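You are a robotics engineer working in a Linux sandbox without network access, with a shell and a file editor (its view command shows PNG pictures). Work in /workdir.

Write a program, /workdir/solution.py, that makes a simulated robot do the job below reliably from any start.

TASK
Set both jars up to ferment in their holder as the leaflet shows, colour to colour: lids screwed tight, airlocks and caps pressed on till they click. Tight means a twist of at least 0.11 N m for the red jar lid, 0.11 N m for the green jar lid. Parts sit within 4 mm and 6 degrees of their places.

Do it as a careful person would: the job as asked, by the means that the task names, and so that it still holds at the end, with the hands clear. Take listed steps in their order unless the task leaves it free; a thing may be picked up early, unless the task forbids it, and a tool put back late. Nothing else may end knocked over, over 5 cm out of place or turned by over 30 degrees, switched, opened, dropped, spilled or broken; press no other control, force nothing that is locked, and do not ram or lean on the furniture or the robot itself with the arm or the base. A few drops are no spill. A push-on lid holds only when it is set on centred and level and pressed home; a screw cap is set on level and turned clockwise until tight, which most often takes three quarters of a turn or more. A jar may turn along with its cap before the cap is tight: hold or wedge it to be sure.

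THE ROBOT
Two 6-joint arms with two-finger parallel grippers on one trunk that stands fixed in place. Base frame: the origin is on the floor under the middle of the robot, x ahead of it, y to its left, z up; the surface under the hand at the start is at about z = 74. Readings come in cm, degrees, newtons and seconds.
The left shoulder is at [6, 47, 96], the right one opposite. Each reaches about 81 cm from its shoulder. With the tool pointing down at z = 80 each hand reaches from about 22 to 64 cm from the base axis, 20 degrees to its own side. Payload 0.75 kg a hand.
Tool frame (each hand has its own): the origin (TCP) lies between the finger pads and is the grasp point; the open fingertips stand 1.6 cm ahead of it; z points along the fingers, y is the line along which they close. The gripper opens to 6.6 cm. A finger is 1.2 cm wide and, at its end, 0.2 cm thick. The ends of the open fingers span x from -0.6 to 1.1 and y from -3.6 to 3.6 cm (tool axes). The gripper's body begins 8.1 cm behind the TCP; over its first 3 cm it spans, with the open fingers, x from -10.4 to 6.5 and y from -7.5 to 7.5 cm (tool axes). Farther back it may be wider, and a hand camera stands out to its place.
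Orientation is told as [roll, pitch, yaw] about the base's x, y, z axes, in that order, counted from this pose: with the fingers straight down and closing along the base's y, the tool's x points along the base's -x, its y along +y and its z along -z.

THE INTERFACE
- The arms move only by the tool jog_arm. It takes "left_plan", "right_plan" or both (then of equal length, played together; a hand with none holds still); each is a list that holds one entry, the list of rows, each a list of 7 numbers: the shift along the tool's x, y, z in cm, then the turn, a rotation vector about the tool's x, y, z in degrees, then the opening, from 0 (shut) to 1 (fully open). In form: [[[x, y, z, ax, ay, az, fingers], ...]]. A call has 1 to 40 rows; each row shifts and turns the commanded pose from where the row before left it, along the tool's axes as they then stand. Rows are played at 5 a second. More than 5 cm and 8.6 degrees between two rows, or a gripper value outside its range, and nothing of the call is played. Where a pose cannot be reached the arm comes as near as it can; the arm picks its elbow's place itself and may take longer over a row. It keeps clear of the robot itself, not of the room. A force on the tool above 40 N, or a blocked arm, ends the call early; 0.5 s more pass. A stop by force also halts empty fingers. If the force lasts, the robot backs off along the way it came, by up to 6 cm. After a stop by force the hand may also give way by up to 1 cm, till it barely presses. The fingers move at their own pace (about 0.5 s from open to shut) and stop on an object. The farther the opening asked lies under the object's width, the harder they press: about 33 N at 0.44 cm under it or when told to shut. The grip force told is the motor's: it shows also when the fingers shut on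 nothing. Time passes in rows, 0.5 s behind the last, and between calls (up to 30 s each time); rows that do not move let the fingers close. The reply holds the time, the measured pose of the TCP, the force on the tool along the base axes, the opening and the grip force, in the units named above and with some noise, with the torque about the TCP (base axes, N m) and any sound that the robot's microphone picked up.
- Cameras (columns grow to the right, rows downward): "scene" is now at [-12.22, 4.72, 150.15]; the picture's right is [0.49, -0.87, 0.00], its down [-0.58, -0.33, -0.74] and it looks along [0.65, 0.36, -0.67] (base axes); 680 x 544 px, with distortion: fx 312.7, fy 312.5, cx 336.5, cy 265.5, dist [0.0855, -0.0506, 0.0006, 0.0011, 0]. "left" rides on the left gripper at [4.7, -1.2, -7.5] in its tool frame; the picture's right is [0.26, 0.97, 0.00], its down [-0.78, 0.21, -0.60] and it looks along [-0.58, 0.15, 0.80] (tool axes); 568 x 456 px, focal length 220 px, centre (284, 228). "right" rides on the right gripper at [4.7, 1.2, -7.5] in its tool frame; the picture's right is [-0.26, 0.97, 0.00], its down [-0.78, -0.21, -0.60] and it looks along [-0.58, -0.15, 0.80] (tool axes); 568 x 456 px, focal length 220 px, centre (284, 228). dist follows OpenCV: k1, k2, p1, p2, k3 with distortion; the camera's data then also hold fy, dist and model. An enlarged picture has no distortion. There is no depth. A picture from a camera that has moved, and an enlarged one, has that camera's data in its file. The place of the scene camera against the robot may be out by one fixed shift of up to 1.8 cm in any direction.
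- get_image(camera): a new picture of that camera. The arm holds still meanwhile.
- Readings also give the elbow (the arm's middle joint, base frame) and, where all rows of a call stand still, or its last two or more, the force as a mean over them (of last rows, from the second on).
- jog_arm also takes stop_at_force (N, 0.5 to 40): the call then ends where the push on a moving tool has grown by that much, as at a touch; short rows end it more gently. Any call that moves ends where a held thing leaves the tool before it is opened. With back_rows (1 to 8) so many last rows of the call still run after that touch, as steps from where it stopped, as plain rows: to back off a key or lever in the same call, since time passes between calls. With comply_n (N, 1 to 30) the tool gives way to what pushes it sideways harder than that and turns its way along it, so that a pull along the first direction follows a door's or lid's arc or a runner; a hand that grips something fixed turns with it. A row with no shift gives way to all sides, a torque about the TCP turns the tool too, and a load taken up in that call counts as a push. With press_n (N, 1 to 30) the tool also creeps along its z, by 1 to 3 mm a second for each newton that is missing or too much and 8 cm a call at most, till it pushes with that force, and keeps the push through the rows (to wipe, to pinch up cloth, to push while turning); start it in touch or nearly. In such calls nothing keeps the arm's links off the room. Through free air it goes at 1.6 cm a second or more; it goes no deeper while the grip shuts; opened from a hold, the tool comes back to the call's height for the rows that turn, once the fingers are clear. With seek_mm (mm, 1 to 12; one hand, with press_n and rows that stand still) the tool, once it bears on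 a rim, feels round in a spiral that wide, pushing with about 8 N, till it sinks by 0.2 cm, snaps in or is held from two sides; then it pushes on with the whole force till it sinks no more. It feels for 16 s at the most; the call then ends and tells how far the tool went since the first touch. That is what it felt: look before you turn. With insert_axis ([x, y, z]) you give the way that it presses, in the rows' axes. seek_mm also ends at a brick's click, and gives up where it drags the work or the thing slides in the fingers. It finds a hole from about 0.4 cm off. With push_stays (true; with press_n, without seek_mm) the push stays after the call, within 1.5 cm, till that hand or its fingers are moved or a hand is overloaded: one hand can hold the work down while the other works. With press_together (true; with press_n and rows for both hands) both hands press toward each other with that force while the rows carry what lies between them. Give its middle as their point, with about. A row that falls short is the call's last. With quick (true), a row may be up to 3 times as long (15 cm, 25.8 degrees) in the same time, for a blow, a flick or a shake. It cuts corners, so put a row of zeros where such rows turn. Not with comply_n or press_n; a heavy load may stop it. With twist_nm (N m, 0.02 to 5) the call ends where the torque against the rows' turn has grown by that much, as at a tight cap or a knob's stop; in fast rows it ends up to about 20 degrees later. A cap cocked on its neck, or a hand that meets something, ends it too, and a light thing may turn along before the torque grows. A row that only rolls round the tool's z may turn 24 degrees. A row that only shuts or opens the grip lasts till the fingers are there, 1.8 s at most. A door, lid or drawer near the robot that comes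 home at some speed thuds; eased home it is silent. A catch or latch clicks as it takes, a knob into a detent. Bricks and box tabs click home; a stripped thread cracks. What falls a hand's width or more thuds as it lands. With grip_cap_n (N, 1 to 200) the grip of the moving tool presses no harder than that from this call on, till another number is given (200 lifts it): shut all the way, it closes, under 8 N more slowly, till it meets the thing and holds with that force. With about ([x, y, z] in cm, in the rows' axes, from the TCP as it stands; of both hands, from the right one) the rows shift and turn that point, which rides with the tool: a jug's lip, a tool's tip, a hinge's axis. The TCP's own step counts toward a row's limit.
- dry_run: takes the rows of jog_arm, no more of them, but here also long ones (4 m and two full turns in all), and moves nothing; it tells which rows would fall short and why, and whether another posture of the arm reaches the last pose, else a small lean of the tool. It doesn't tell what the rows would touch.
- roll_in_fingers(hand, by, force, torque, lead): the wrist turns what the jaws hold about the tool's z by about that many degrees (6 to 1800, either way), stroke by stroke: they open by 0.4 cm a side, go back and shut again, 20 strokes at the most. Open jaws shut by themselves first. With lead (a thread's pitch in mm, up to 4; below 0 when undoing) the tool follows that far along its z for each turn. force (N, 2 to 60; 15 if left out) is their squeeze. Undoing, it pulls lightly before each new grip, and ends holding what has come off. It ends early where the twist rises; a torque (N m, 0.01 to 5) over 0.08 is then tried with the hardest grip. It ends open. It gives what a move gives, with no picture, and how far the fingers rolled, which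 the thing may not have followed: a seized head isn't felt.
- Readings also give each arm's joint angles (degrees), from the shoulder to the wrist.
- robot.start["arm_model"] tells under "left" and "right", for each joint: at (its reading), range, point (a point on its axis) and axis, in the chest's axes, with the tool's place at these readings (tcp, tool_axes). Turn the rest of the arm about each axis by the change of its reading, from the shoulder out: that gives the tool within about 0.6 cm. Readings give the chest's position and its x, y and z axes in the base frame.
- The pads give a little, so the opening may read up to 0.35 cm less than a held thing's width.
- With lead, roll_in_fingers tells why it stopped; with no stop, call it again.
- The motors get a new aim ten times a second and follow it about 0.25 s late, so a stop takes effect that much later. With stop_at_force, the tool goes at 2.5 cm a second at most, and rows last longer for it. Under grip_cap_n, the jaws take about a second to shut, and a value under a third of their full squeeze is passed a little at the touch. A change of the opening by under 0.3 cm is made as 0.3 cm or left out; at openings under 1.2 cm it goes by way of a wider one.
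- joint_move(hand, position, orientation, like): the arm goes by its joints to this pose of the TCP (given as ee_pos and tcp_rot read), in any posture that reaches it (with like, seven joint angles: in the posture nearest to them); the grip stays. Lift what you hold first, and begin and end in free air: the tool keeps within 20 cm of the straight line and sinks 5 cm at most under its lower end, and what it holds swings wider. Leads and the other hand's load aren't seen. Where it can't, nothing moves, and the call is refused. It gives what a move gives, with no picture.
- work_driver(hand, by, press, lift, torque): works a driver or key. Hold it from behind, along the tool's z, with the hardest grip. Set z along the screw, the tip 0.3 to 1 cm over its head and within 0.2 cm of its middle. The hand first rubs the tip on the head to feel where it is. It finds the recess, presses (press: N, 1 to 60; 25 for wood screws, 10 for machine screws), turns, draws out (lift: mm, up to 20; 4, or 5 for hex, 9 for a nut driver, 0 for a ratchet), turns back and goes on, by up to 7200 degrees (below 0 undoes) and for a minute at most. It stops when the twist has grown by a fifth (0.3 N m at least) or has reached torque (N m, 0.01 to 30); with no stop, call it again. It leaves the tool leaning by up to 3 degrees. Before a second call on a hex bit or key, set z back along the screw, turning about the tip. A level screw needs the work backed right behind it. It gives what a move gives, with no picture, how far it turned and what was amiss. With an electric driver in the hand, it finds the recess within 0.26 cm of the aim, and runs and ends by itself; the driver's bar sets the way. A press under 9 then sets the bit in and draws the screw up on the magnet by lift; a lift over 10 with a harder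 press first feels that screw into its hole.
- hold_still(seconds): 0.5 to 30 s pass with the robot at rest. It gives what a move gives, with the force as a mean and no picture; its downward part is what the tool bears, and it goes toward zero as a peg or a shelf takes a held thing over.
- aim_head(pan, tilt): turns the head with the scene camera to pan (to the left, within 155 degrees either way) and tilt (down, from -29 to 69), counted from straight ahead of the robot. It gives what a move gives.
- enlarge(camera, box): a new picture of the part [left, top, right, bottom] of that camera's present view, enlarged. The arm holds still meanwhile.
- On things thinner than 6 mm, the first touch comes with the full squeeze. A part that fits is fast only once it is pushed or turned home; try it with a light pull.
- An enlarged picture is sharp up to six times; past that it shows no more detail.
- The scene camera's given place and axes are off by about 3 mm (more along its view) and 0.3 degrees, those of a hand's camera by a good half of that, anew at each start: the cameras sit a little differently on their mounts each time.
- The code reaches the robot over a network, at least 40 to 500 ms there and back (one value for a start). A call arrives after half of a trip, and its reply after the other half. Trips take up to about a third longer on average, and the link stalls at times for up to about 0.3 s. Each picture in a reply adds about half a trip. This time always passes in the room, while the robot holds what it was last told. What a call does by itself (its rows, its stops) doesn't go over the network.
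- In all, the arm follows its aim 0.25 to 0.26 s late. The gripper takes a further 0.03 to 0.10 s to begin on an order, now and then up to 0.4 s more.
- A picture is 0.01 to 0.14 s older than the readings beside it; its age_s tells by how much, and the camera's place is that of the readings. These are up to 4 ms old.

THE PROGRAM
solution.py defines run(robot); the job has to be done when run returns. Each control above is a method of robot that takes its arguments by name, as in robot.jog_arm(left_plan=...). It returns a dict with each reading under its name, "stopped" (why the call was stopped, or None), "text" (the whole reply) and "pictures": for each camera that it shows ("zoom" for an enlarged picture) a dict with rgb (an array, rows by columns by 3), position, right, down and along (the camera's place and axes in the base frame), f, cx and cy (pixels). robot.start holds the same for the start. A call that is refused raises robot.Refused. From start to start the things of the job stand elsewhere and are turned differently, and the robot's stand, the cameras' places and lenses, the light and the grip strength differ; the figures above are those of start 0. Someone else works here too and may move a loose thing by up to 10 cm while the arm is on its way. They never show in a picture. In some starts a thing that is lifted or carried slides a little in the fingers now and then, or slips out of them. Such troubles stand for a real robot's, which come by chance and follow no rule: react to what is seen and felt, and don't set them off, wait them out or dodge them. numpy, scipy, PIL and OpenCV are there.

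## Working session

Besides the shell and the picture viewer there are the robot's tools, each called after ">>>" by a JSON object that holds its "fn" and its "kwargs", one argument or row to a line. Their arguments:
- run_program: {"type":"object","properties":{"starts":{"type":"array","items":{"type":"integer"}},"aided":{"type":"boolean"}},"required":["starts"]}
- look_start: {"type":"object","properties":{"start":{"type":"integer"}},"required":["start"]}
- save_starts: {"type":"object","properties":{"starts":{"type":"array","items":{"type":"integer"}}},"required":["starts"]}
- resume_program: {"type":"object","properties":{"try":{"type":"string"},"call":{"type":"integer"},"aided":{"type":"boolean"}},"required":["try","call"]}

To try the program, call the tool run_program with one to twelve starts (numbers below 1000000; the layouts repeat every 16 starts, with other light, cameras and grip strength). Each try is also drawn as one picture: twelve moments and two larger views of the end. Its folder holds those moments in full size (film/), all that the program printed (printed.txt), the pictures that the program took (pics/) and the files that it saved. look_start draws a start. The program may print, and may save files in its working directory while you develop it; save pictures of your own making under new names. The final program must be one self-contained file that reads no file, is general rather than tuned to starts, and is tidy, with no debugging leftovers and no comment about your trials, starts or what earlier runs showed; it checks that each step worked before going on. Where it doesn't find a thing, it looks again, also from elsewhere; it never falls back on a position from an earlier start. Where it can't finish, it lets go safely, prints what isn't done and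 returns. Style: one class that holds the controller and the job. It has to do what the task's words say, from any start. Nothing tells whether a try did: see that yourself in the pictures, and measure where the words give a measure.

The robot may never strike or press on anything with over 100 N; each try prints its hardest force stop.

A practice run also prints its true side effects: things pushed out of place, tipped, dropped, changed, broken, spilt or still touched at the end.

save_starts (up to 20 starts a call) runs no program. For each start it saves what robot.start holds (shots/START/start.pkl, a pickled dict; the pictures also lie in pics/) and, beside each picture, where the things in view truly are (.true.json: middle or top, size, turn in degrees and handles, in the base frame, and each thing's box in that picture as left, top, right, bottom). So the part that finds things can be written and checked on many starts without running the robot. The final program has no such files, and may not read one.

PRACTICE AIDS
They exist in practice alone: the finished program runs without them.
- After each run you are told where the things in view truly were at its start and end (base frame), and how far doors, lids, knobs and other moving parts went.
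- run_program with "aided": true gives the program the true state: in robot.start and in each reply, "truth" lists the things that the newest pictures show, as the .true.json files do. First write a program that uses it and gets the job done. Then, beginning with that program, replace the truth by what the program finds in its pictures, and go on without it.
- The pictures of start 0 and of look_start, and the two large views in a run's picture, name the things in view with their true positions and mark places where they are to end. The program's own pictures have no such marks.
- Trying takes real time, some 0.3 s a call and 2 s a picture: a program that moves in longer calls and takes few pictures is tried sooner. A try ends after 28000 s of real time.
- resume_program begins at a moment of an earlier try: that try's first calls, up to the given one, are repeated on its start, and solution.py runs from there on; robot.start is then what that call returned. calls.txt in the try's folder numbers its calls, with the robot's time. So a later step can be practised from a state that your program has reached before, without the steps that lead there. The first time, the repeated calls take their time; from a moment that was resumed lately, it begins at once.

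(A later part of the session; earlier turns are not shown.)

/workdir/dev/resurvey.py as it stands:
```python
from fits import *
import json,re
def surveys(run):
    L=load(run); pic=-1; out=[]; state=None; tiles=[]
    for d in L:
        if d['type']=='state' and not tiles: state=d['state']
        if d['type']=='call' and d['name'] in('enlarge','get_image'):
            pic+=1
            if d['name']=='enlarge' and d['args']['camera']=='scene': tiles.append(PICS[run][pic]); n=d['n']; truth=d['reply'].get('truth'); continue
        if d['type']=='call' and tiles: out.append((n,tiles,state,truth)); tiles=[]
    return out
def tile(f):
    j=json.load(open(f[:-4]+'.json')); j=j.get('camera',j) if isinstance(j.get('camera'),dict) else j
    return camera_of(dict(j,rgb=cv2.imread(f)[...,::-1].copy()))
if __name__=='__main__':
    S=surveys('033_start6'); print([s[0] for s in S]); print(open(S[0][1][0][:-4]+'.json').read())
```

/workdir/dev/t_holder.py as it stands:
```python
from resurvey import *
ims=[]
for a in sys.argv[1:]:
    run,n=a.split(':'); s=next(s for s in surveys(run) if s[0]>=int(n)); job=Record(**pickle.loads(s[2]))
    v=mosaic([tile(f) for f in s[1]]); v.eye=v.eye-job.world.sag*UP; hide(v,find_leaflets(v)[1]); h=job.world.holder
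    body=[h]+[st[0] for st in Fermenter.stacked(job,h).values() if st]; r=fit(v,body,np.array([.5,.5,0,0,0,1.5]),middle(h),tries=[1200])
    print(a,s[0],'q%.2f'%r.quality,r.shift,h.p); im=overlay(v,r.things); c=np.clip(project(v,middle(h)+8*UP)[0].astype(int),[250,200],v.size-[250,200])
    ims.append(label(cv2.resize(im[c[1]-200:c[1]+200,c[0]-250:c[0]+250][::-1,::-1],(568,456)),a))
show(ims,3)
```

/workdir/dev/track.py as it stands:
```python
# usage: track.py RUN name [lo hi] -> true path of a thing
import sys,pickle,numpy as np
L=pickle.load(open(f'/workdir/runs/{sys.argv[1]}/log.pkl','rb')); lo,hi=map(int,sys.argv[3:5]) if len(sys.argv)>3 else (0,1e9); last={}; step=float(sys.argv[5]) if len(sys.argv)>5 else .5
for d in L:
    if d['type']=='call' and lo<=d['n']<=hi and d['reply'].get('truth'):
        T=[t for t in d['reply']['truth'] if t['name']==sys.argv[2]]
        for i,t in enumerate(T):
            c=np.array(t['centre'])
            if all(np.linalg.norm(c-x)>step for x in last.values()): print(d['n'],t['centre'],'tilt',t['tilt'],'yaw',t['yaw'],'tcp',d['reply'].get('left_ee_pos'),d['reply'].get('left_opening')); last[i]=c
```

```bash
cd /workdir/dev && python3 t_holder.py 042_start53:1357 042_start53:835 042_start55:783; python3 track.py 042_start53 "green airlock cap" 820 870 0.5 | tail -5; sed -n '/\[852\] pose/,/\[900\]/p' ../runs/042_start53/trace.txt | cut -c1-130 | head -50
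```

```text
042_start53:1357 1365 q0.45 [0.05 0.07 0.  ] [35.79 16.36 73.99]
042_start53:835 843 q0.47 [-0.01  0.14 -0.  ] [35.79 16.36 73.99]
042_start55:783 791 q0.43 [-0.08  0.09 -0.  ] [51.65 18.49 74.01]
861 [40.8, 16.5, 97.6] tilt 180 yaw -86.0 tcp [40.77, 16.99, 98.56] 3.84
862 [40.0, 16.5, 97.2] tilt 180 yaw -86.0 tcp [40.02, 16.98, 98.12] 3.84
863 [40.1, 16.4, 95.7] tilt 180 yaw -86.0 tcp [40.14, 16.94, 96.63] 3.84
867 [40.4, 16.5, 95.0] tilt 180 yaw -86.0 tcp [40.43, 17.05, 95.99] 3.84
869 [40.5, 16.7, 94.4] tilt 180 yaw -86.0 tcp [40.55, 17.18, 95.37] 3.84
   [852] pose q0.93 pitch 0 [48.81 29.52 74.64]
   [852] tilt 25 cost 0.4
[852] t1670 cpu178 pick cap 
   [856] fit capx1 q0.96 shift [-0.01  0.05  0.01] turn [-0. -0. -0.]
   [858] grasp error [ 0.01  0.02 -0.03] force [-5.9, 3.5, 4.7]
   [859] width 3.84
[861] t1693 cpu178 line_up
   [865] fit capx1 q0.93 shift [-0.06 -0.01 -0.01] turn [-0.2 -0.5 -0. ]
   [865] fit capx1 q0.93 shift [-0.06 -0.01 -0.01] turn [-0.2 -0.6 -0. ]
   [865] fit airlockx1 q0.74 shift [-0.08  0.09  0.04] turn [ 0.   0.1 -0. ]
   [865] miss [ 0.31  0.23 -1.73] radial 0.08 across 0.38 lean 0.1 steer 0.14 in -0.35 0.51
   [866]   creep [ 0.21  0.2  -1.45] behind 0.00 [-0.5, -1.6, 2.0]
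   [867]   creep [ 0.04  0.1  -1.14] behind 0.00 [-0.4, -0.8, 2.5]
   [868]   creep [ 0.1  -0.03 -0.81] behind 0.00 [0.3, -0.2, 1.7]
   [869]   creep [-0.04 -0.07 -0.52] behind 0.00 [-0.4, -0.8, 1.5]
   [870]   creep [-0.06 -0.06 -0.49] behind 0.00 [1.4, -0.5, 2.4]
   [871]   creep [-0.01 -0.08 -0.46] behind 0.00 [0.9, -0.6, 2.8]
   [872]   creep [ 0.14  0.04 -0.44] behind 0.00 [-0.2, 0.6, 1.6]
   [873]   creep [ 0.15  0.03 -0.4 ] behind 0.00 [-0.7, -0.4, 1.3]
   [874]   creep [ 0.03 -0.11 -0.36] behind 0.00 [-1.4, 0.5, 1.1]
   [875]   creep [ 0.04 -0.12 -0.35] behind 0.00 [-1.9, 0.6, -0.1]
   [876]   creep [ 0.04 -0.11 -0.33] behind 0.00 [-0.8, 1.7, 1.0]
   [878] fit capx1 q0.91 shift [-0.  0.  0.] turn [ 0. -0. -0.]
   [878] fit capx1 q0.91 shift [-0.  0.  0.] turn [ 0.1 -0.  -0. ]
   [878] fit airlockx1 q0.63 shift [-0.02 -0.04  0.01] turn [-0. -0. -0.]
   [878] close miss [ 0.04 -0.15 -0.32] across -0.09
   [879]   creep [ 0.04 -0.13 -0.3 ] behind 0.00 [-0.8, 0.8, 0.1]
   [880]   creep [ 0.13 -0.05 -0.28] behind 0.00 [-0.9, 0.9, 1.0]
   [882] fit capx1 q0.92 shift [ 0. -0. -0.] turn [-0.1 -0.   0. ]
   [882] fit capx1 q0.92 shift [ 0. -0. -0.] turn [-0.1 -0.   0. ]
   [882] fit airlockx1 q0.64 shift [0.03 0.03 0.01] turn [-0. -0.  0.]
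   [882] close miss [ 0.17 -0.02 -0.26] across 0.10
   [883]   creep [ 0.16 -0.03 -0.24] behind 0.00 [-0.8, 0.0, 0.7]
   [884]   creep [ 0.16 -0.04 -0.22] behind 0.00 [-0.4, 0.4, -0.1]
   [885]   creep [ 0.16 -0.02 -0.22] behind 0.00 [-1.7, -0.1, 1.4]
   [886]   creep [ 0.03 -0.19 -0.19] behind 0.00 [-0.5, 0.3, 1.3]
   [887]   creep [ 0.06 -0.16 -0.19] behind 0.00 [-1.7, 1.6, 0.5]
   [888]   creep [ 0.06 -0.15 -0.18] behind 0.00 [-1.2, 1.7, 0.4]
   [889]   creep [ 0.08 -0.14 -0.16] behind 0.00 [-1.3, 0.5, 1.0]
   [891] fit capx1 q0.94 shift [ 0.  0. -0.] turn [ 0.  0. -0.]
   [891] fit capx1 q0.94 shift [ 0.  0. -0.] turn [ 0.  0. -0.]
   [891] fit airlockx1 q0.63 shift [ 0.   -0.    0.01] turn [-0. -0. -0.]
   [891] close miss [ 0.08 -0.15 -0.14] across -0.06
[892] t1727 cpu180 line_up
   [896] fit capx1 q0.90 shift [ 0. -0. -0.] turn [-0. -0. -0.]
   [896] fit capx1 q0.90 shift [ 0. -0. -0.] turn [-0. -0. -0.]
   [896] fit airlockx1 q0.71 shift [-0.05  0.02  0.04] turn [ 0.1  0.1 -0. ]
   [896] miss [ 0.21  0.12 -1.91] radial 0.08 across 0.23 lean 0.2 steer 0.13 in -0.34 0.51
   [897]   creep [ 0.13  0.03 -1.63] behind 0.00 [1.2, -0.7, 2.6]
   [898]   creep [ 0.01 -0.04 -1.37] behind 0.00 [0.9, -0.2, 2.9]
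```

View /workdir/pics/a.png

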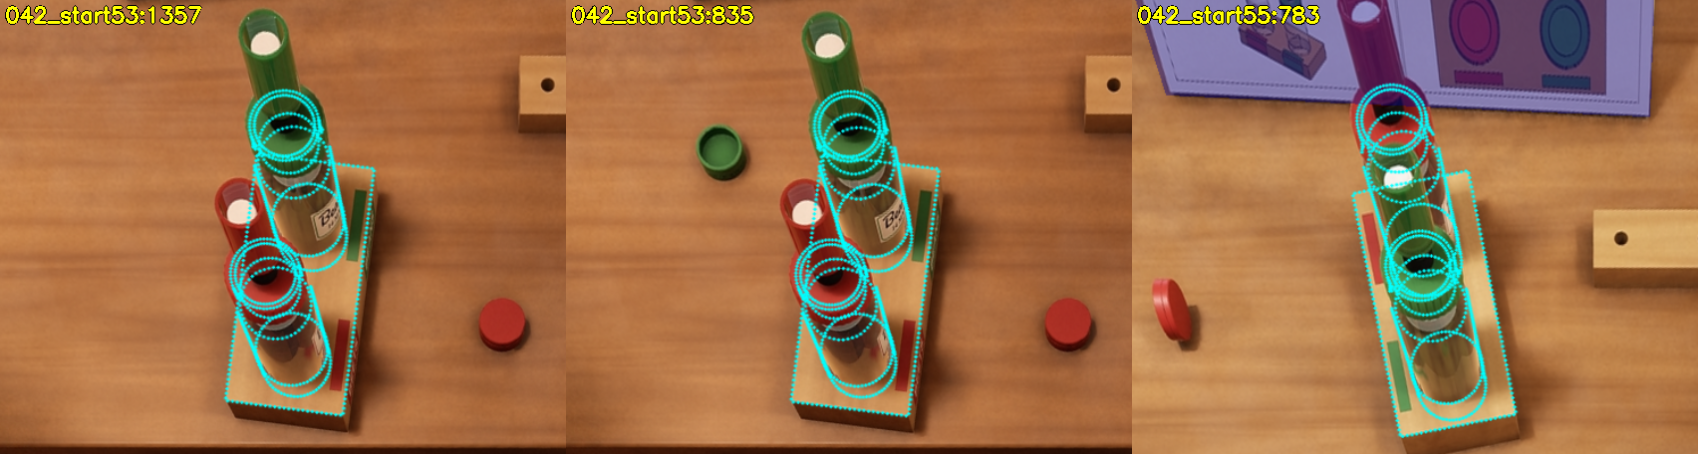

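```bash
cd /workdir; wc -l dev/src/*.py; ls dev
```

```text
  115 dev/src/a_geometry.py
  343 dev/src/b_vision.py
  223 dev/src/c_survey.py
  382 dev/src/d_plan.py
   68 dev/src/e_calib.py
  695 dev/src/f_job.py
 1826 total
anchor.py
bias.py
bias2.py
build.py
cal1.py
cal2.py
cal3.pkl
cal3.py
cal4.py
cal5.py
checks.py
debug.py
e1.py
e10.py
e2.py
e3.py
e4.py
e5.py
e6.py
e7.py
e8.py
e9.py
ed.py
fallen.py
fit0.py
fits.py
heave.py
jarfit.py
jarin.py
lagfit.py
lagview.py
lib0.py
lib1.py
lib2.py
lint.py
m1.py
mk.sh
mos.py
old_f_job_032.py
old_f_job_033.py
p2.py
poses.py
quant.py
quant2.py
refine.py
refit.py
resurvey.py
scale.py
sh.py
slides.py
src
src_ctx9_start
steps.py
stiff.py
t1.py
t2.py
t_f2.py
t_f3.py
t_fallen.py
t_holder.py
t_plan.py
t_survey.py
tabs.pkl
tmp.py
tr.py
track.py
util.py
verify.py
x1.py
x2.py
x3.py
x4.py
x5.py
zstat.py
```

```bash
cd /workdir; cat dev/src/a_geometry.py dev/src/b_vision.py
```

```text
"""Sets two jars up to ferment: jars, weights, lids, airlocks, floats and caps, in that order.

The head camera maps the table. Each arm is calibrated against that map with its hand camera,
which then guides every grasp and every fit. Lengths are in cm, angles in degrees.
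"""
from contextlib import suppress
from types import SimpleNamespace as Record

import cv2
import numpy as np
from scipy.optimize import least_squares
from scipy.spatial.transform import Rotation

# ---------------------------------------------------------------- geometry and kinematics

UP = np.array([0.0, 0.0, 1.0])
TABLE = 74.0
TOOL_DOWN = np.diag([-1.0, 1.0, -1.0])
SHOULDER = {"left": np.array([6.0, 47.0, 96.0]), "right": np.array([6.0, -47.0, 96.0])}
UPPER_ARM, FOREARM, HAND = np.hypot(30, 6), 30.0, 20.0
ELBOW_RISE = np.degrees(np.arctan2(30, 6))
JOINT_LOW = np.array([-150, -80, 22, -160, 14, -165])
JOINT_HIGH = np.array([150, 66, 165, 160, 118, 165])


def unit(v):
    return v / np.maximum(np.linalg.norm(v, axis=-1, keepdims=True), 1e-12)


def rotation(*vector):
    return cv2.Rodrigues(np.radians(np.array(vector, float)))[0]


def rotvec(R):
    return np.degrees(Rotation.from_matrix(R).as_rotvec())


def bearing(v):
    return np.degrees(np.arctan2(v[1], v[0]))


def heading(angle):
    return np.array([np.cos(np.radians(angle)), np.sin(np.radians(angle)), 0.0])


def span(v):
    """Horizontal length."""
    return np.hypot(v[..., 0], v[..., 1])


def swing(a, b):
    """The smallest rotation that takes the unit vector a to b."""
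    axis = np.cross(a, b)
    return rotation(*unit(axis) * np.degrees(np.arctan2(np.linalg.norm(axis), a @ b)))


def tool_axes(azimuth, tilt):
    """Fingers down, then raised by tilt towards azimuth; they close along a level line."""
    return rotation(0, 0, azimuth) @ rotation(0, -tilt, 0) @ TOOL_DOWN


def forward(hand, q):
    """Tool place, tool axes and Jacobian (per degree) for the six joint angles."""
    shoulder, waist = SHOULDER[hand], rotation(0, 0, q[0])
    elbow = shoulder + UPPER_ARM * (waist @ rotation(0, q[1] - ELBOW_RISE, 0))[:, 0]
    forearm = waist @ rotation(0, q[1] + q[2] - 90, 0)
    wrist = elbow + FOREARM * forearm[:, 0]
    bent = forearm @ rotation(-q[3], 0, 0) @ rotation(0, q[4], 0)
    R = bent @ rotation(-q[5], 0, 0) @ rotation(0, -90, 0) @ TOOL_DOWN
    p = wrist + HAND * R[:, 2]
    axes = np.array([UP, waist[:, 1], waist[:, 1], -forearm[:, 0], bent[:, 1], -bent[:, 0]])
    levers = p - np.array([shoulder, shoulder, elbow, wrist, wrist, wrist])
    return p, R, np.vstack([np.radians(np.cross(axes, levers)).T, axes.T])


def inverse(hand, p, R):
    """Joint angles for a tool pose; beyond its reach the arm comes out straight."""
    wrist = p - HAND * R[:, 2] - SHOULDER[hand]
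    cosine = (wrist @ wrist - UPPER_ARM ** 2 - FOREARM ** 2) / (2 * UPPER_ARM * FOREARM)
    bend = np.arccos(np.clip(cosine, -1, 1))
    rise = np.degrees(np.arctan2(wrist[2], span(wrist))
                      + np.arctan2(FOREARM * np.sin(bend), UPPER_ARM + FOREARM * np.cos(bend)))
    bend = np.degrees(bend)
    forearm = rotation(0, 0, bearing(wrist)) @ rotation(0, bend - rise, 0)
    M = forearm.T @ R @ TOOL_DOWN @ rotation(0, 90, 0)
    turns = np.degrees([-np.arctan2(M[1, 0], -M[2, 0]), np.arccos(np.clip(M[0, 0], -1, 1)),
                        -np.arctan2(M[0, 1], M[0, 2])])
    return np.r_[bearing(wrist), ELBOW_RISE - rise, bend + 90 - ELBOW_RISE, turns]


def wrist_motion(hand, q):
    """How the wrist's place follows the three big joints (per degree)."""
    _, R, J = forward(hand, q)
    return J[:3, :3] - np.radians(np.cross(J[3:, :3].T, HAND * R[:, 2])).T


def descents(hand, q):
    """How far outward the wrist goes for each cm by which the shoulder, and by which the elbow, lowers it."""
    J = wrist_motion(hand, q)
    return heading(q[0]) @ J[:, 1:] / -J[2, 1:]


def loads(hand, q, weight):
    """The torques (N m) of gravity on shoulder and elbow, with this weight (N) in the fingers."""
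    p, R, _ = forward(hand, q)
    elbow = UPPER_ARM * np.cos(np.radians(ELBOW_RISE - q[1]))
    levers = (p - np.outer([HAND, 12, 0], R[:, 2]) - SHOULDER[hand]) @ heading(q[0])
    weights = np.array([4.4, 7.4, weight])
    return (8.3 * elbow + weights @ levers) / 100, weights @ (levers - elbow) / 100


def joint_margin(q):
    return min(np.min(q - JOINT_LOW), np.min(JOINT_HIGH - q))


# ---------------------------------------------------------------- the things and their looks

# Round things stand on their origin, with z as their axis. profile: (radius, height) of the outside;
# rings: sharp circular edges; under: those that show only from below; paint: (radius, height, colour) samples,
# None being the thing's own colour; pitches: the angles from upright at which it rests, the usual one first.
SHAPES = {
    "jar": Record(profile=[(2.97, 0.27), (2.97, 9.0), (2.555, 10.15), (2.555, 11.47)],
                  rings=[(2.565, 11.47), (2.225, 11.47), (2.975, 0.27)], under=[],
                  paint=[(1.5, 7.4, None), (1.3, 6.4, None), (2.4, 11.47, "pale")], pitches=[0, 90]),
    "weight": Record(profile=[(2.06, 0.14), (2.06, 1.08), (0.685, 1.08), (0.685, 2.0), (0.805, 2.2), (0.805, 2.67),
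                              (0.61, 2.88)],
                     rings=[(2.065, 0.14), (2.065, 1.08), (0.685, 1.16), (0.807, 2.67), (0.61, 2.88)], under=[],
                     paint=[(1.7, 0.8, "pale"), (0.4, 2.2, "pale")], pitches=[0, 90, 127]),
    "lid": Record(profile=[(2.945, 0), (2.945, 1.6), (2.825, 1.74), (1.1, 1.76), (1.1, 2.89)],
                  rings=[(2.945, 0.035), (2.825, 1.74), (1.095, 1.79), (1.105, 2.88), (0.513, 2.89)],
                  under=[(2.58, 0.0), (0.513, 1.5)],
                  paint=[(2.5, 0.4, None), (2.4, 1.4, None), (0.7, 2.5, "dark")], pitches=[0, 90, 180]),
    "airlock": Record(profile=[(0.38, 0), (0.48, 0.2), (0.48, 1.5), (0.89, 1.5), (1.655, 2.225), (1.64, 2.555),
                               (1.64, 6.84)],
                      rings=[(0.38, 0.0), (0.89, 1.51), (1.655, 2.225), (1.637, 2.555), (1.637, 6.84), (1.36, 6.84)],
                      under=[], paint=[(0.2, 0.6, None), (1.2, 2.8, None), (1.2, 4.4, None), (1.2, 6.2, None)],
                      pitches=[90]),
    "float": Record(profile=[(0.985, 0), (0.985, 3.17)], rings=[(0.99, 0.085), (0.99, 2.79), (0.973, 3.17)],
                    under=[(0.68, 0.0)], paint=[(0.4, 1.4, "pale"), (0.6, 3.1, "pale"), (0.3, 3.1, "pale")],
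                    pitches=[0, 90, 180]),
    "cap": Record(profile=[(1.987, 0.12), (1.987, 1.29)], rings=[(1.99, 0.14), (1.984, 1.29)], under=[(1.7, 0.0)],
                  paint=[(1.6, 0.4, None), (1.4, 1.2, None)], pitches=[0, 90, 180]),
}
# Wooden blocks: half length, half width, height; holes: distance from the middle and radius.
BLOCKS = {"holder": Record(size=(10.5, 5.0, 3.0), pitch=5.5, bore=3.05),
          "rack": Record(size=(6.0, 2.5, 2.0), pitch=3.5, bore=0.55)}
# Rings that show through a jar's glass: the top of the filling and the lower end of the neck.
JAR_INSIDE = [(2.76, 8.14), (2.25, 9.91)]
# The colours of a jar on its side, clear of its label.
JAR_SIDE = [(1.8, 1.2, None), (1.8, 1.9, None), (1.8, 7.5, None), (1.6, 10.7, "pale")]
LEAFLET = Record(lean=27.0, height=26.5, depth=19.5)
COLOURS = ["red", "green", "beet", "bean", "pale", "dark", "wood"]
FILLING = {"red": "beet", "green": "bean"}
SLOPES = 8


def make_thing(kind, colour, p, R=np.eye(3)):
    return Record(kind=kind, colour=colour, p=np.array(p, float), R=R)


def moved(thing, shift, turn=np.eye(3), pivot=0.0):
    return make_thing(thing.kind, thing.colour, turn @ (thing.p - pivot) + pivot + shift, turn @ thing.R)


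def own_colour(kind, colour):
    return None if kind in ("weight", "float") else colour


def name_of(thing):
    return f"{thing.colour} {thing.kind}" if thing.colour else thing.kind


def height(thing):
    return BLOCKS[thing.kind].size[2] if thing.kind in BLOCKS else SHAPES[thing.kind].profile[-1][1]


def radius(thing):
    return max(r for r, _ in SHAPES[thing.kind].profile)


def point_on(thing, level):
    return thing.p + level * thing.R[:, 2]


def middle(thing):
    return point_on(thing, height(thing) / 2)


def pitch_of(thing):
    return np.degrees(np.arccos(np.clip(thing.R[2, 2], -1, 1)))


def is_lying(thing):
    return 20 < pitch_of(thing) < 160


def has_fallen(thing):
    return abs(pitch_of(thing) - SHAPES[thing.kind].pitches[0]) > 20


def circle(r, z, count, x=0.0):
    """Points and tangents."""
    angle = (np.arange(count) + 0.5) * 2 * np.pi / count
    c, s = np.cos(angle), np.sin(angle)
    return np.c_[x + r * c, r * s, np.full(count, z)], np.c_[-s, c, np.zeros(count)]


def segment(a, b, step):
    """Points and tangents."""
    a, b = np.array(a, float), np.array(b, float)
    count = max(2, int(np.linalg.norm(b - a) / step))
    return a + np.outer((np.arange(count) + 0.5) / count, b - a), np.tile(b - a, (count, 1))


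def outline(thing, eye):
    """Points and tangents of the edges of a thing that show from eye."""
    eye = thing.R.T @ (eye - thing.p)
    if thing.kind in BLOCKS:
        block = BLOCKS[thing.kind]
        corners = np.array([(-1, -1, 1), (1, -1, 1), (1, 1, 1), (-1, 1, 1)]) * block.size
        parts = [segment(corners[i - 1], corners[i], 0.4) for i in range(4)]
        parts += [circle(block.bore, block.size[2], int(12 + 16 * block.bore), side * block.pitch) for side in (-1, 1)]
        points, tangents = map(np.vstack, zip(*parts))
    else:
        shape = SHAPES[thing.kind]
        parts = [circle(r, z, int(np.clip(32 * r, 16, 64))) for r, z in shape.rings]
        for (r0, z0), (r1, z1) in zip(shape.profile, shape.profile[1:]):
            cosine = (r0 + (r1 - r0) * (eye[2] - z0) / (z1 - z0)) / span(eye) if z1 - z0 > 0.6 else 1.0
            for side in (-1, 1) if abs(cosine) < 0.97 else ():
                out = heading(bearing(eye) + side * np.degrees(np.arccos(cosine)))
                parts.append(segment(r0 * out + z0 * UP, r1 * out + z1 * UP, 0.2))
        points, tangents = map(np.vstack, zip(*parts))
        rays = points[:, None] + unit(eye - points)[:, None] * np.geomspace(0.1, 8, 16)[:, None]
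        radii, levels = np.array(shape.profile).T
        seen = (span(rays) > np.interp(rays[..., 2], levels, radii, left=0, right=0) - 0.02).all(1)
        inside = [circle(r, z, 48) for r, z in JAR_INSIDE if thing.kind == "jar"]
        inside += [circle(r, z, 48) for r, z in shape.under if eye[2] < -0.2 * span(eye)]
        points, tangents = map(np.vstack, zip((points[seen], tangents[seen]), *inside))
    return points @ thing.R.T + thing.p, tangents @ thing.R.T


def paint(thing):
    """Points of a thing and the colour (index) that a picture should show at each."""
    if thing.kind in BLOCKS:
        block = BLOCKS[thing.kind]
        x, y, z = np.array(block.size) - [0.6, 0.6, 0]
        patches = [(segment((-x, y, z), (x, y, z), 2)[0], "wood"), (segment((0, -y, z), (0, y, z), 1)[0], "wood")]
        for side, colour in ((-1, "red"), (1, "green")):
            if thing.kind == "holder":
                patches.append((segment((2.7 * side, -4, z), (8.3 * side, -4, z), 0.4)[0], colour))
            else:
                patches.append((circle(0.15, z, 6, side * block.pitch)[0], "dark"))
    else:
        own = FILLING[thing.colour] if thing.kind == "jar" else thing.colour
        samples = JAR_SIDE if thing.kind == "jar" and is_lying(thing) else SHAPES[thing.kind].paint
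        patches = [(circle(r, z, int(5 + 5 * r))[0], colour or own) for r, z, colour in samples]
    points = np.vstack([points for points, _ in patches]) @ thing.R.T + thing.p
    return points, np.concatenate([np.full(len(points), COLOURS.index(colour)) for points, colour in patches])


# ---------------------------------------------------------------- pictures

def project(camera, points):
    local = (np.atleast_2d(points) - camera.eye) @ camera.axes.T
    return camera.f * local[:, :2] / np.maximum(local[:, 2:], 0.1) + camera.centre


def back_project(camera, pixels, level):
    rays = np.c_[(np.atleast_2d(pixels) - camera.centre) / camera.f, np.ones(len(pixels))] @ camera.axes
    return camera.eye + rays * (level - camera.eye[2]) / np.minimum(rays[:, 2:], -1e-3)


def pixel_motion(camera, points, pivot):
    """How the points' pixels follow a shift and a turn about pivot (points x 2 x 6)."""
    local = (points - camera.eye) @ camera.axes.T
    depth = np.maximum(local[:, 2, None, None], 0.1)
    shift = camera.f / depth * (camera.axes[:2] - local[:, :2, None] / depth * camera.axes[2])
    return np.concatenate([shift, np.radians(np.cross((points - pivot)[:, None], shift))], axis=2)


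def camera_of(picture):
    return Record(eye=np.array(picture["position"], float), f=float(picture["f"]),
                  axes=np.array([picture["right"], picture["down"], picture["along"]], float),
                  centre=np.array([picture["cx"], picture["cy"]]) - 0.5, size=np.array(picture["rgb"].shape[1::-1]),
                  rgb=picture["rgb"])


def white_balance(rgb):
    """Gains that give the table's wood its usual colour and brightness."""
    hue, saturation, value = cv2.split(cv2.cvtColor(rgb.astype(np.float32), cv2.COLOR_RGB2HSV))
    wood = (hue > 14) & (hue < 45) & (saturation > 0.3) & (value > 50)
    if wood.mean() < 0.05:
        return np.ones(3, np.float32)
    return (np.array([153, 108, 72]) / np.median(rgb[wood], axis=0)).astype(np.float32)


def make_view(camera, rgb, gains):
    """A picture with its cues: one map for each slope of edge and for each colour."""
    view = Record(**{**vars(camera), "rgb": rgb}, blurred={})
    view.image = cv2.GaussianBlur(rgb * gains, (0, 0), 1.0)
    view.light = cv2.GaussianBlur(view.image, (0, 0), 6) + 20
    view.hidden = ~cv2.erode(rgb.any(2).astype(np.uint8), np.ones((5, 5))).astype(bool)
    dx, dy = (opponent(cv2.Sobel(view.image, -1, *order) / 4 / view.light) for order in ((1, 0), (0, 1)))
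    xx, yy, xy = (dx * dx).sum(2), (dy * dy).sum(2), (dx * dy).sum(2)
    slope, strength = np.arctan2(2 * xy, xx - yy), np.minimum(np.sqrt(xx + yy) / 0.12, 1)
    cues = [strength * np.clip(4 * np.cos(slope - np.float32(2 * np.pi * k / SLOPES)) - 2.6, 0, 1) for k in range(SLOPES)]
    hue, saturation, value = cv2.split(cv2.cvtColor(view.image, cv2.COLOR_RGB2HSV))
    hue, lit = (hue + 120) % 360 - 120, value > 15
    cues += [lit & (abs(hue) < 12) & (saturation > 0.45), lit & (abs(hue - 120) < 32) & (saturation > 0.25),
             lit & (abs(hue + 9) < 25) & (saturation > 0.15), lit & (abs(hue - 68) < 24) & (saturation > 0.15),
             (saturation < 0.27) & (value > 85), value < np.maximum(62, 0.5 * view.light.max(2)),
             (abs(hue - 30) < 15) & (saturation > 0.25)]
    view.cues = (np.dstack(cues) * 255).astype(np.uint8)
    return view


def opponent(rgb):
    return rgb @ np.array([[1 / 3, 1.5, 0], [1 / 3, -1.5, 1], [1 / 3, 0, -1]], np.float32)


def colour_map(view, colour):
    return view.cues[..., SLOPES + COLOURS.index(colour)] > 0


def silhouette(view, thing, margin):
    points = outline(thing, view.eye)[0]
    return hull_mask(view, np.vstack([points, points - height(thing) * UP]) if thing.kind in BLOCKS else points, margin)


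def hull_mask(view, points, margin):
    hull = cv2.convexHull(np.clip(project(view, points), -5000, 5000).astype(np.int32))
    mask = cv2.fillConvexPoly(np.zeros(view.hidden.shape, np.uint8), hull, 1)
    return cv2.polylines(mask, [hull], True, 1, 2 * margin + 1) > 0


def hide(view, mask):
    """Takes a region out of the evidence."""
    view.hidden = view.hidden | mask
    view.blurred = {}


def sample(view, blur, pixels, channels):
    """Cues (0 to 1) at the pixels; what is hidden or outside the picture counts as doubtful."""
    if blur not in view.blurred:
        cues = np.pad(np.where(view.hidden[..., None], 90, view.cues), ((1, 1), (1, 1), (0, 0)), constant_values=90)
        view.blurred[blur] = cv2.GaussianBlur(cues, (0, 0), blur)
    column, row = np.moveaxis(np.clip(pixels + 1.5, 0, view.size + 1).astype(int), -1, 0)
    return view.blurred[blur][row, column, channels] / 255


def in_frame(camera, points, margin):
    pixels = project(camera, points)
    inside = ((pixels >= margin) & (pixels < camera.size - margin)).all(1)
    return inside & ((points - camera.eye) @ camera.axes[2] > 1)


def shows(view, points):
    seen = in_frame(view, points, 4)
    column, row = project(view, points[seen]).astype(int).T
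    seen[seen] = ~view.hidden[row, column]
    return seen


def edge_model(view, things, pivot):
    """The things' visible edge points, with their pixels, normals and pixel motions."""
    points, tangents = map(np.vstack, zip(*[outline(thing, view.eye) for thing in things]))
    motion = pixel_motion(view, points, pivot)
    normals = unit(np.einsum("nij,nj->ni", motion[..., :3], tangents))[:, ::-1] * [1, -1]
    return points, project(view, points), normals, motion


def template(view, things, most):
    """Points of the things, the cue that each should meet, and its weight."""
    points, _, normals, _ = edge_model(view, things, things[0].p)
    spots, colours = map(np.concatenate, zip(*[paint(thing) for thing in things]))
    slopes = np.round(np.arctan2(normals[:, 1], normals[:, 0]) * SLOPES / np.pi).astype(int) % SLOPES
    edges = np.flatnonzero(in_frame(view, points, -20))
    edges = edges[::len(edges) // most + 1]
    weights = np.r_[np.full(len(edges), 0.6 / max(len(edges), 1)), np.full(len(spots), 0.4 / len(spots))]
    return np.vstack([points[edges], spots]), np.r_[slopes[edges], SLOPES + colours], weights


def search(view, things, freedom, pivot, tries, random):
    """The shift and turn about pivot, within about twice its freedom, that lays the things best on the cues."""
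    points, channels, weights = template(view, things, 250)
    pixels = project(view, points).astype(np.float32)
    motion = (pixel_motion(view, points, pivot) @ freedom).astype(np.float32)
    best, scatter = np.zeros(6), np.eye(6)
    for count in (tries, tries // 3, tries // 3, tries // 3, tries // 3):
        guesses = np.vstack([best, random.standard_normal((count, 6)) @ np.linalg.cholesky(scatter).T + best])
        flow = (guesses.astype(np.float32) @ motion.reshape(-1, 6).T).reshape(len(guesses), -1, 2)
        wander = np.median(flow.std(0))
        blur = 6 if wander > 20 else 3 if wander > 7 else 1.5
        scores = sample(view, blur, pixels + flow, channels) @ weights - 0.003 * (guesses ** 2).sum(1)
        elite = guesses[np.argsort(-scores)[:16]]
        best = elite[0]
        scatter = (elite - best).T @ (elite - best) / len(elite) + np.eye(6) / 900
    return freedom @ best


def edge_offsets(view, pixels, normals, reach):
    """Distance along each normal to the likeliest edge nearby, and that edge's strength."""
    steps = np.arange(-2 * reach - 2, 2 * reach + 2.1, 0.5)

    def along(image, aside):
        at = (pixels + aside * normals[:, ::-1] * [1, -1])[:, None] + normals[:, None] * steps[:, None]
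        return cv2.remap(image, at.astype(np.float32), None, cv2.INTER_LINEAR, borderMode=cv2.BORDER_REPLICATE)

    colour = sum(along(view.image, aside) for aside in (-1.5, 0, 1.5)) / 3
    strength = np.linalg.norm(opponent((colour[:, 4:] - colour[:, :-4]) / along(view.light, 0)[:, 2:-2]), axis=2)
    before, here, after = strength[:, :-2], strength[:, 1:-1], strength[:, 2:]
    steps = steps[3:-3]
    merit = ((here >= before) & (here > after)) * np.minimum(here, 0.3) * np.exp(-0.5 * (steps / reach) ** 2)
    pick = np.arange(len(pixels)), merit.argmax(1)
    peak = 0.25 * (before - after)[pick] / np.minimum((before - 2 * here + after)[pick], -1e-6)
    return steps[pick[1]] + np.clip(peak, -0.5, 0.5), np.where(merit[pick] > 0, here[pick], 0)


def fit(view, things, spread, pivot, yaw=0.0, tries=(1200, 600, 600)):
    """Fits the things, as one body, to the picture: as they stand, and after a search with each number of tries.

    spread says how far they may shift along and turn about (at pivot) the base axes turned by yaw. The result
    holds the moved things, that shift and turn, and a quality from 0 to 1: how much of their edges and colours
    the picture confirms.
    """
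    freedom, random = np.kron(np.eye(2), rotation(0, 0, yaw)) * np.maximum(spread, 1e-3), np.random.default_rng(0)
    stiffness = np.linalg.inv(freedom @ freedom.T)
    guesses = [np.zeros(6)] + [search(view, things, freedom, pivot, count, random) for count in tries]
    return max((settle(view, things, guess, stiffness, pivot) for guess in guesses), key=lambda result: result.merit)


def settle(view, things, guess, stiffness, pivot):
    """Draws the things from a guessed shift and turn on to the nearest edges."""
    shift, turn = guess[:3], rotation(*guess[3:])
    result = Record(things=things, shift=shift, turn=turn, quality=0.0, merit=-1.0, thing=things[0])
    for reach in (5, 4, 3, 2, 2, 1.5):
        points, pixels, normals, motion = edge_model(view, [moved(t, shift, turn, pivot) for t in things], pivot + shift)
        seen = shows(view, points)
        if seen.sum() < 20:
            return result
        slope = np.einsum("ni,nij->nj", normals[seen], motion[seen])
        offset, strength = edge_offsets(view, pixels[seen], normals[seen], reach)
        step = np.zeros(6)
        for _ in range(6):
            weight = np.minimum(strength / 0.1, 1) / (1 + (3 * (offset - slope @ step) / reach) ** 2) / 4
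            step = np.linalg.solve(slope.T * weight @ slope + stiffness,
                                   slope.T * weight @ offset - stiffness @ np.r_[shift, rotvec(turn)])
        shift, turn = shift + step[:3], rotation(*step[3:]) @ turn
    things = [moved(t, shift, turn, pivot) for t in things]
    spots, colours = map(np.concatenate, zip(*[paint(thing) for thing in things]))
    met = (abs(offset - slope @ step) < 1.3) & (strength > 0.03)
    painted = sample(view, 1.5, project(view, spots), SLOPES + colours)[shows(view, spots)]
    quality = 0.6 * met.sum() / (len(met) + 0.15 * (~seen).sum()) + 0.4 * painted.sum() / (len(painted) + 1)
    change = np.r_[shift, rotvec(turn)]
    return Record(things=things, shift=shift, turn=turn, quality=quality, thing=things[0],
                  merit=quality - 0.004 * change @ stiffness @ change)
```

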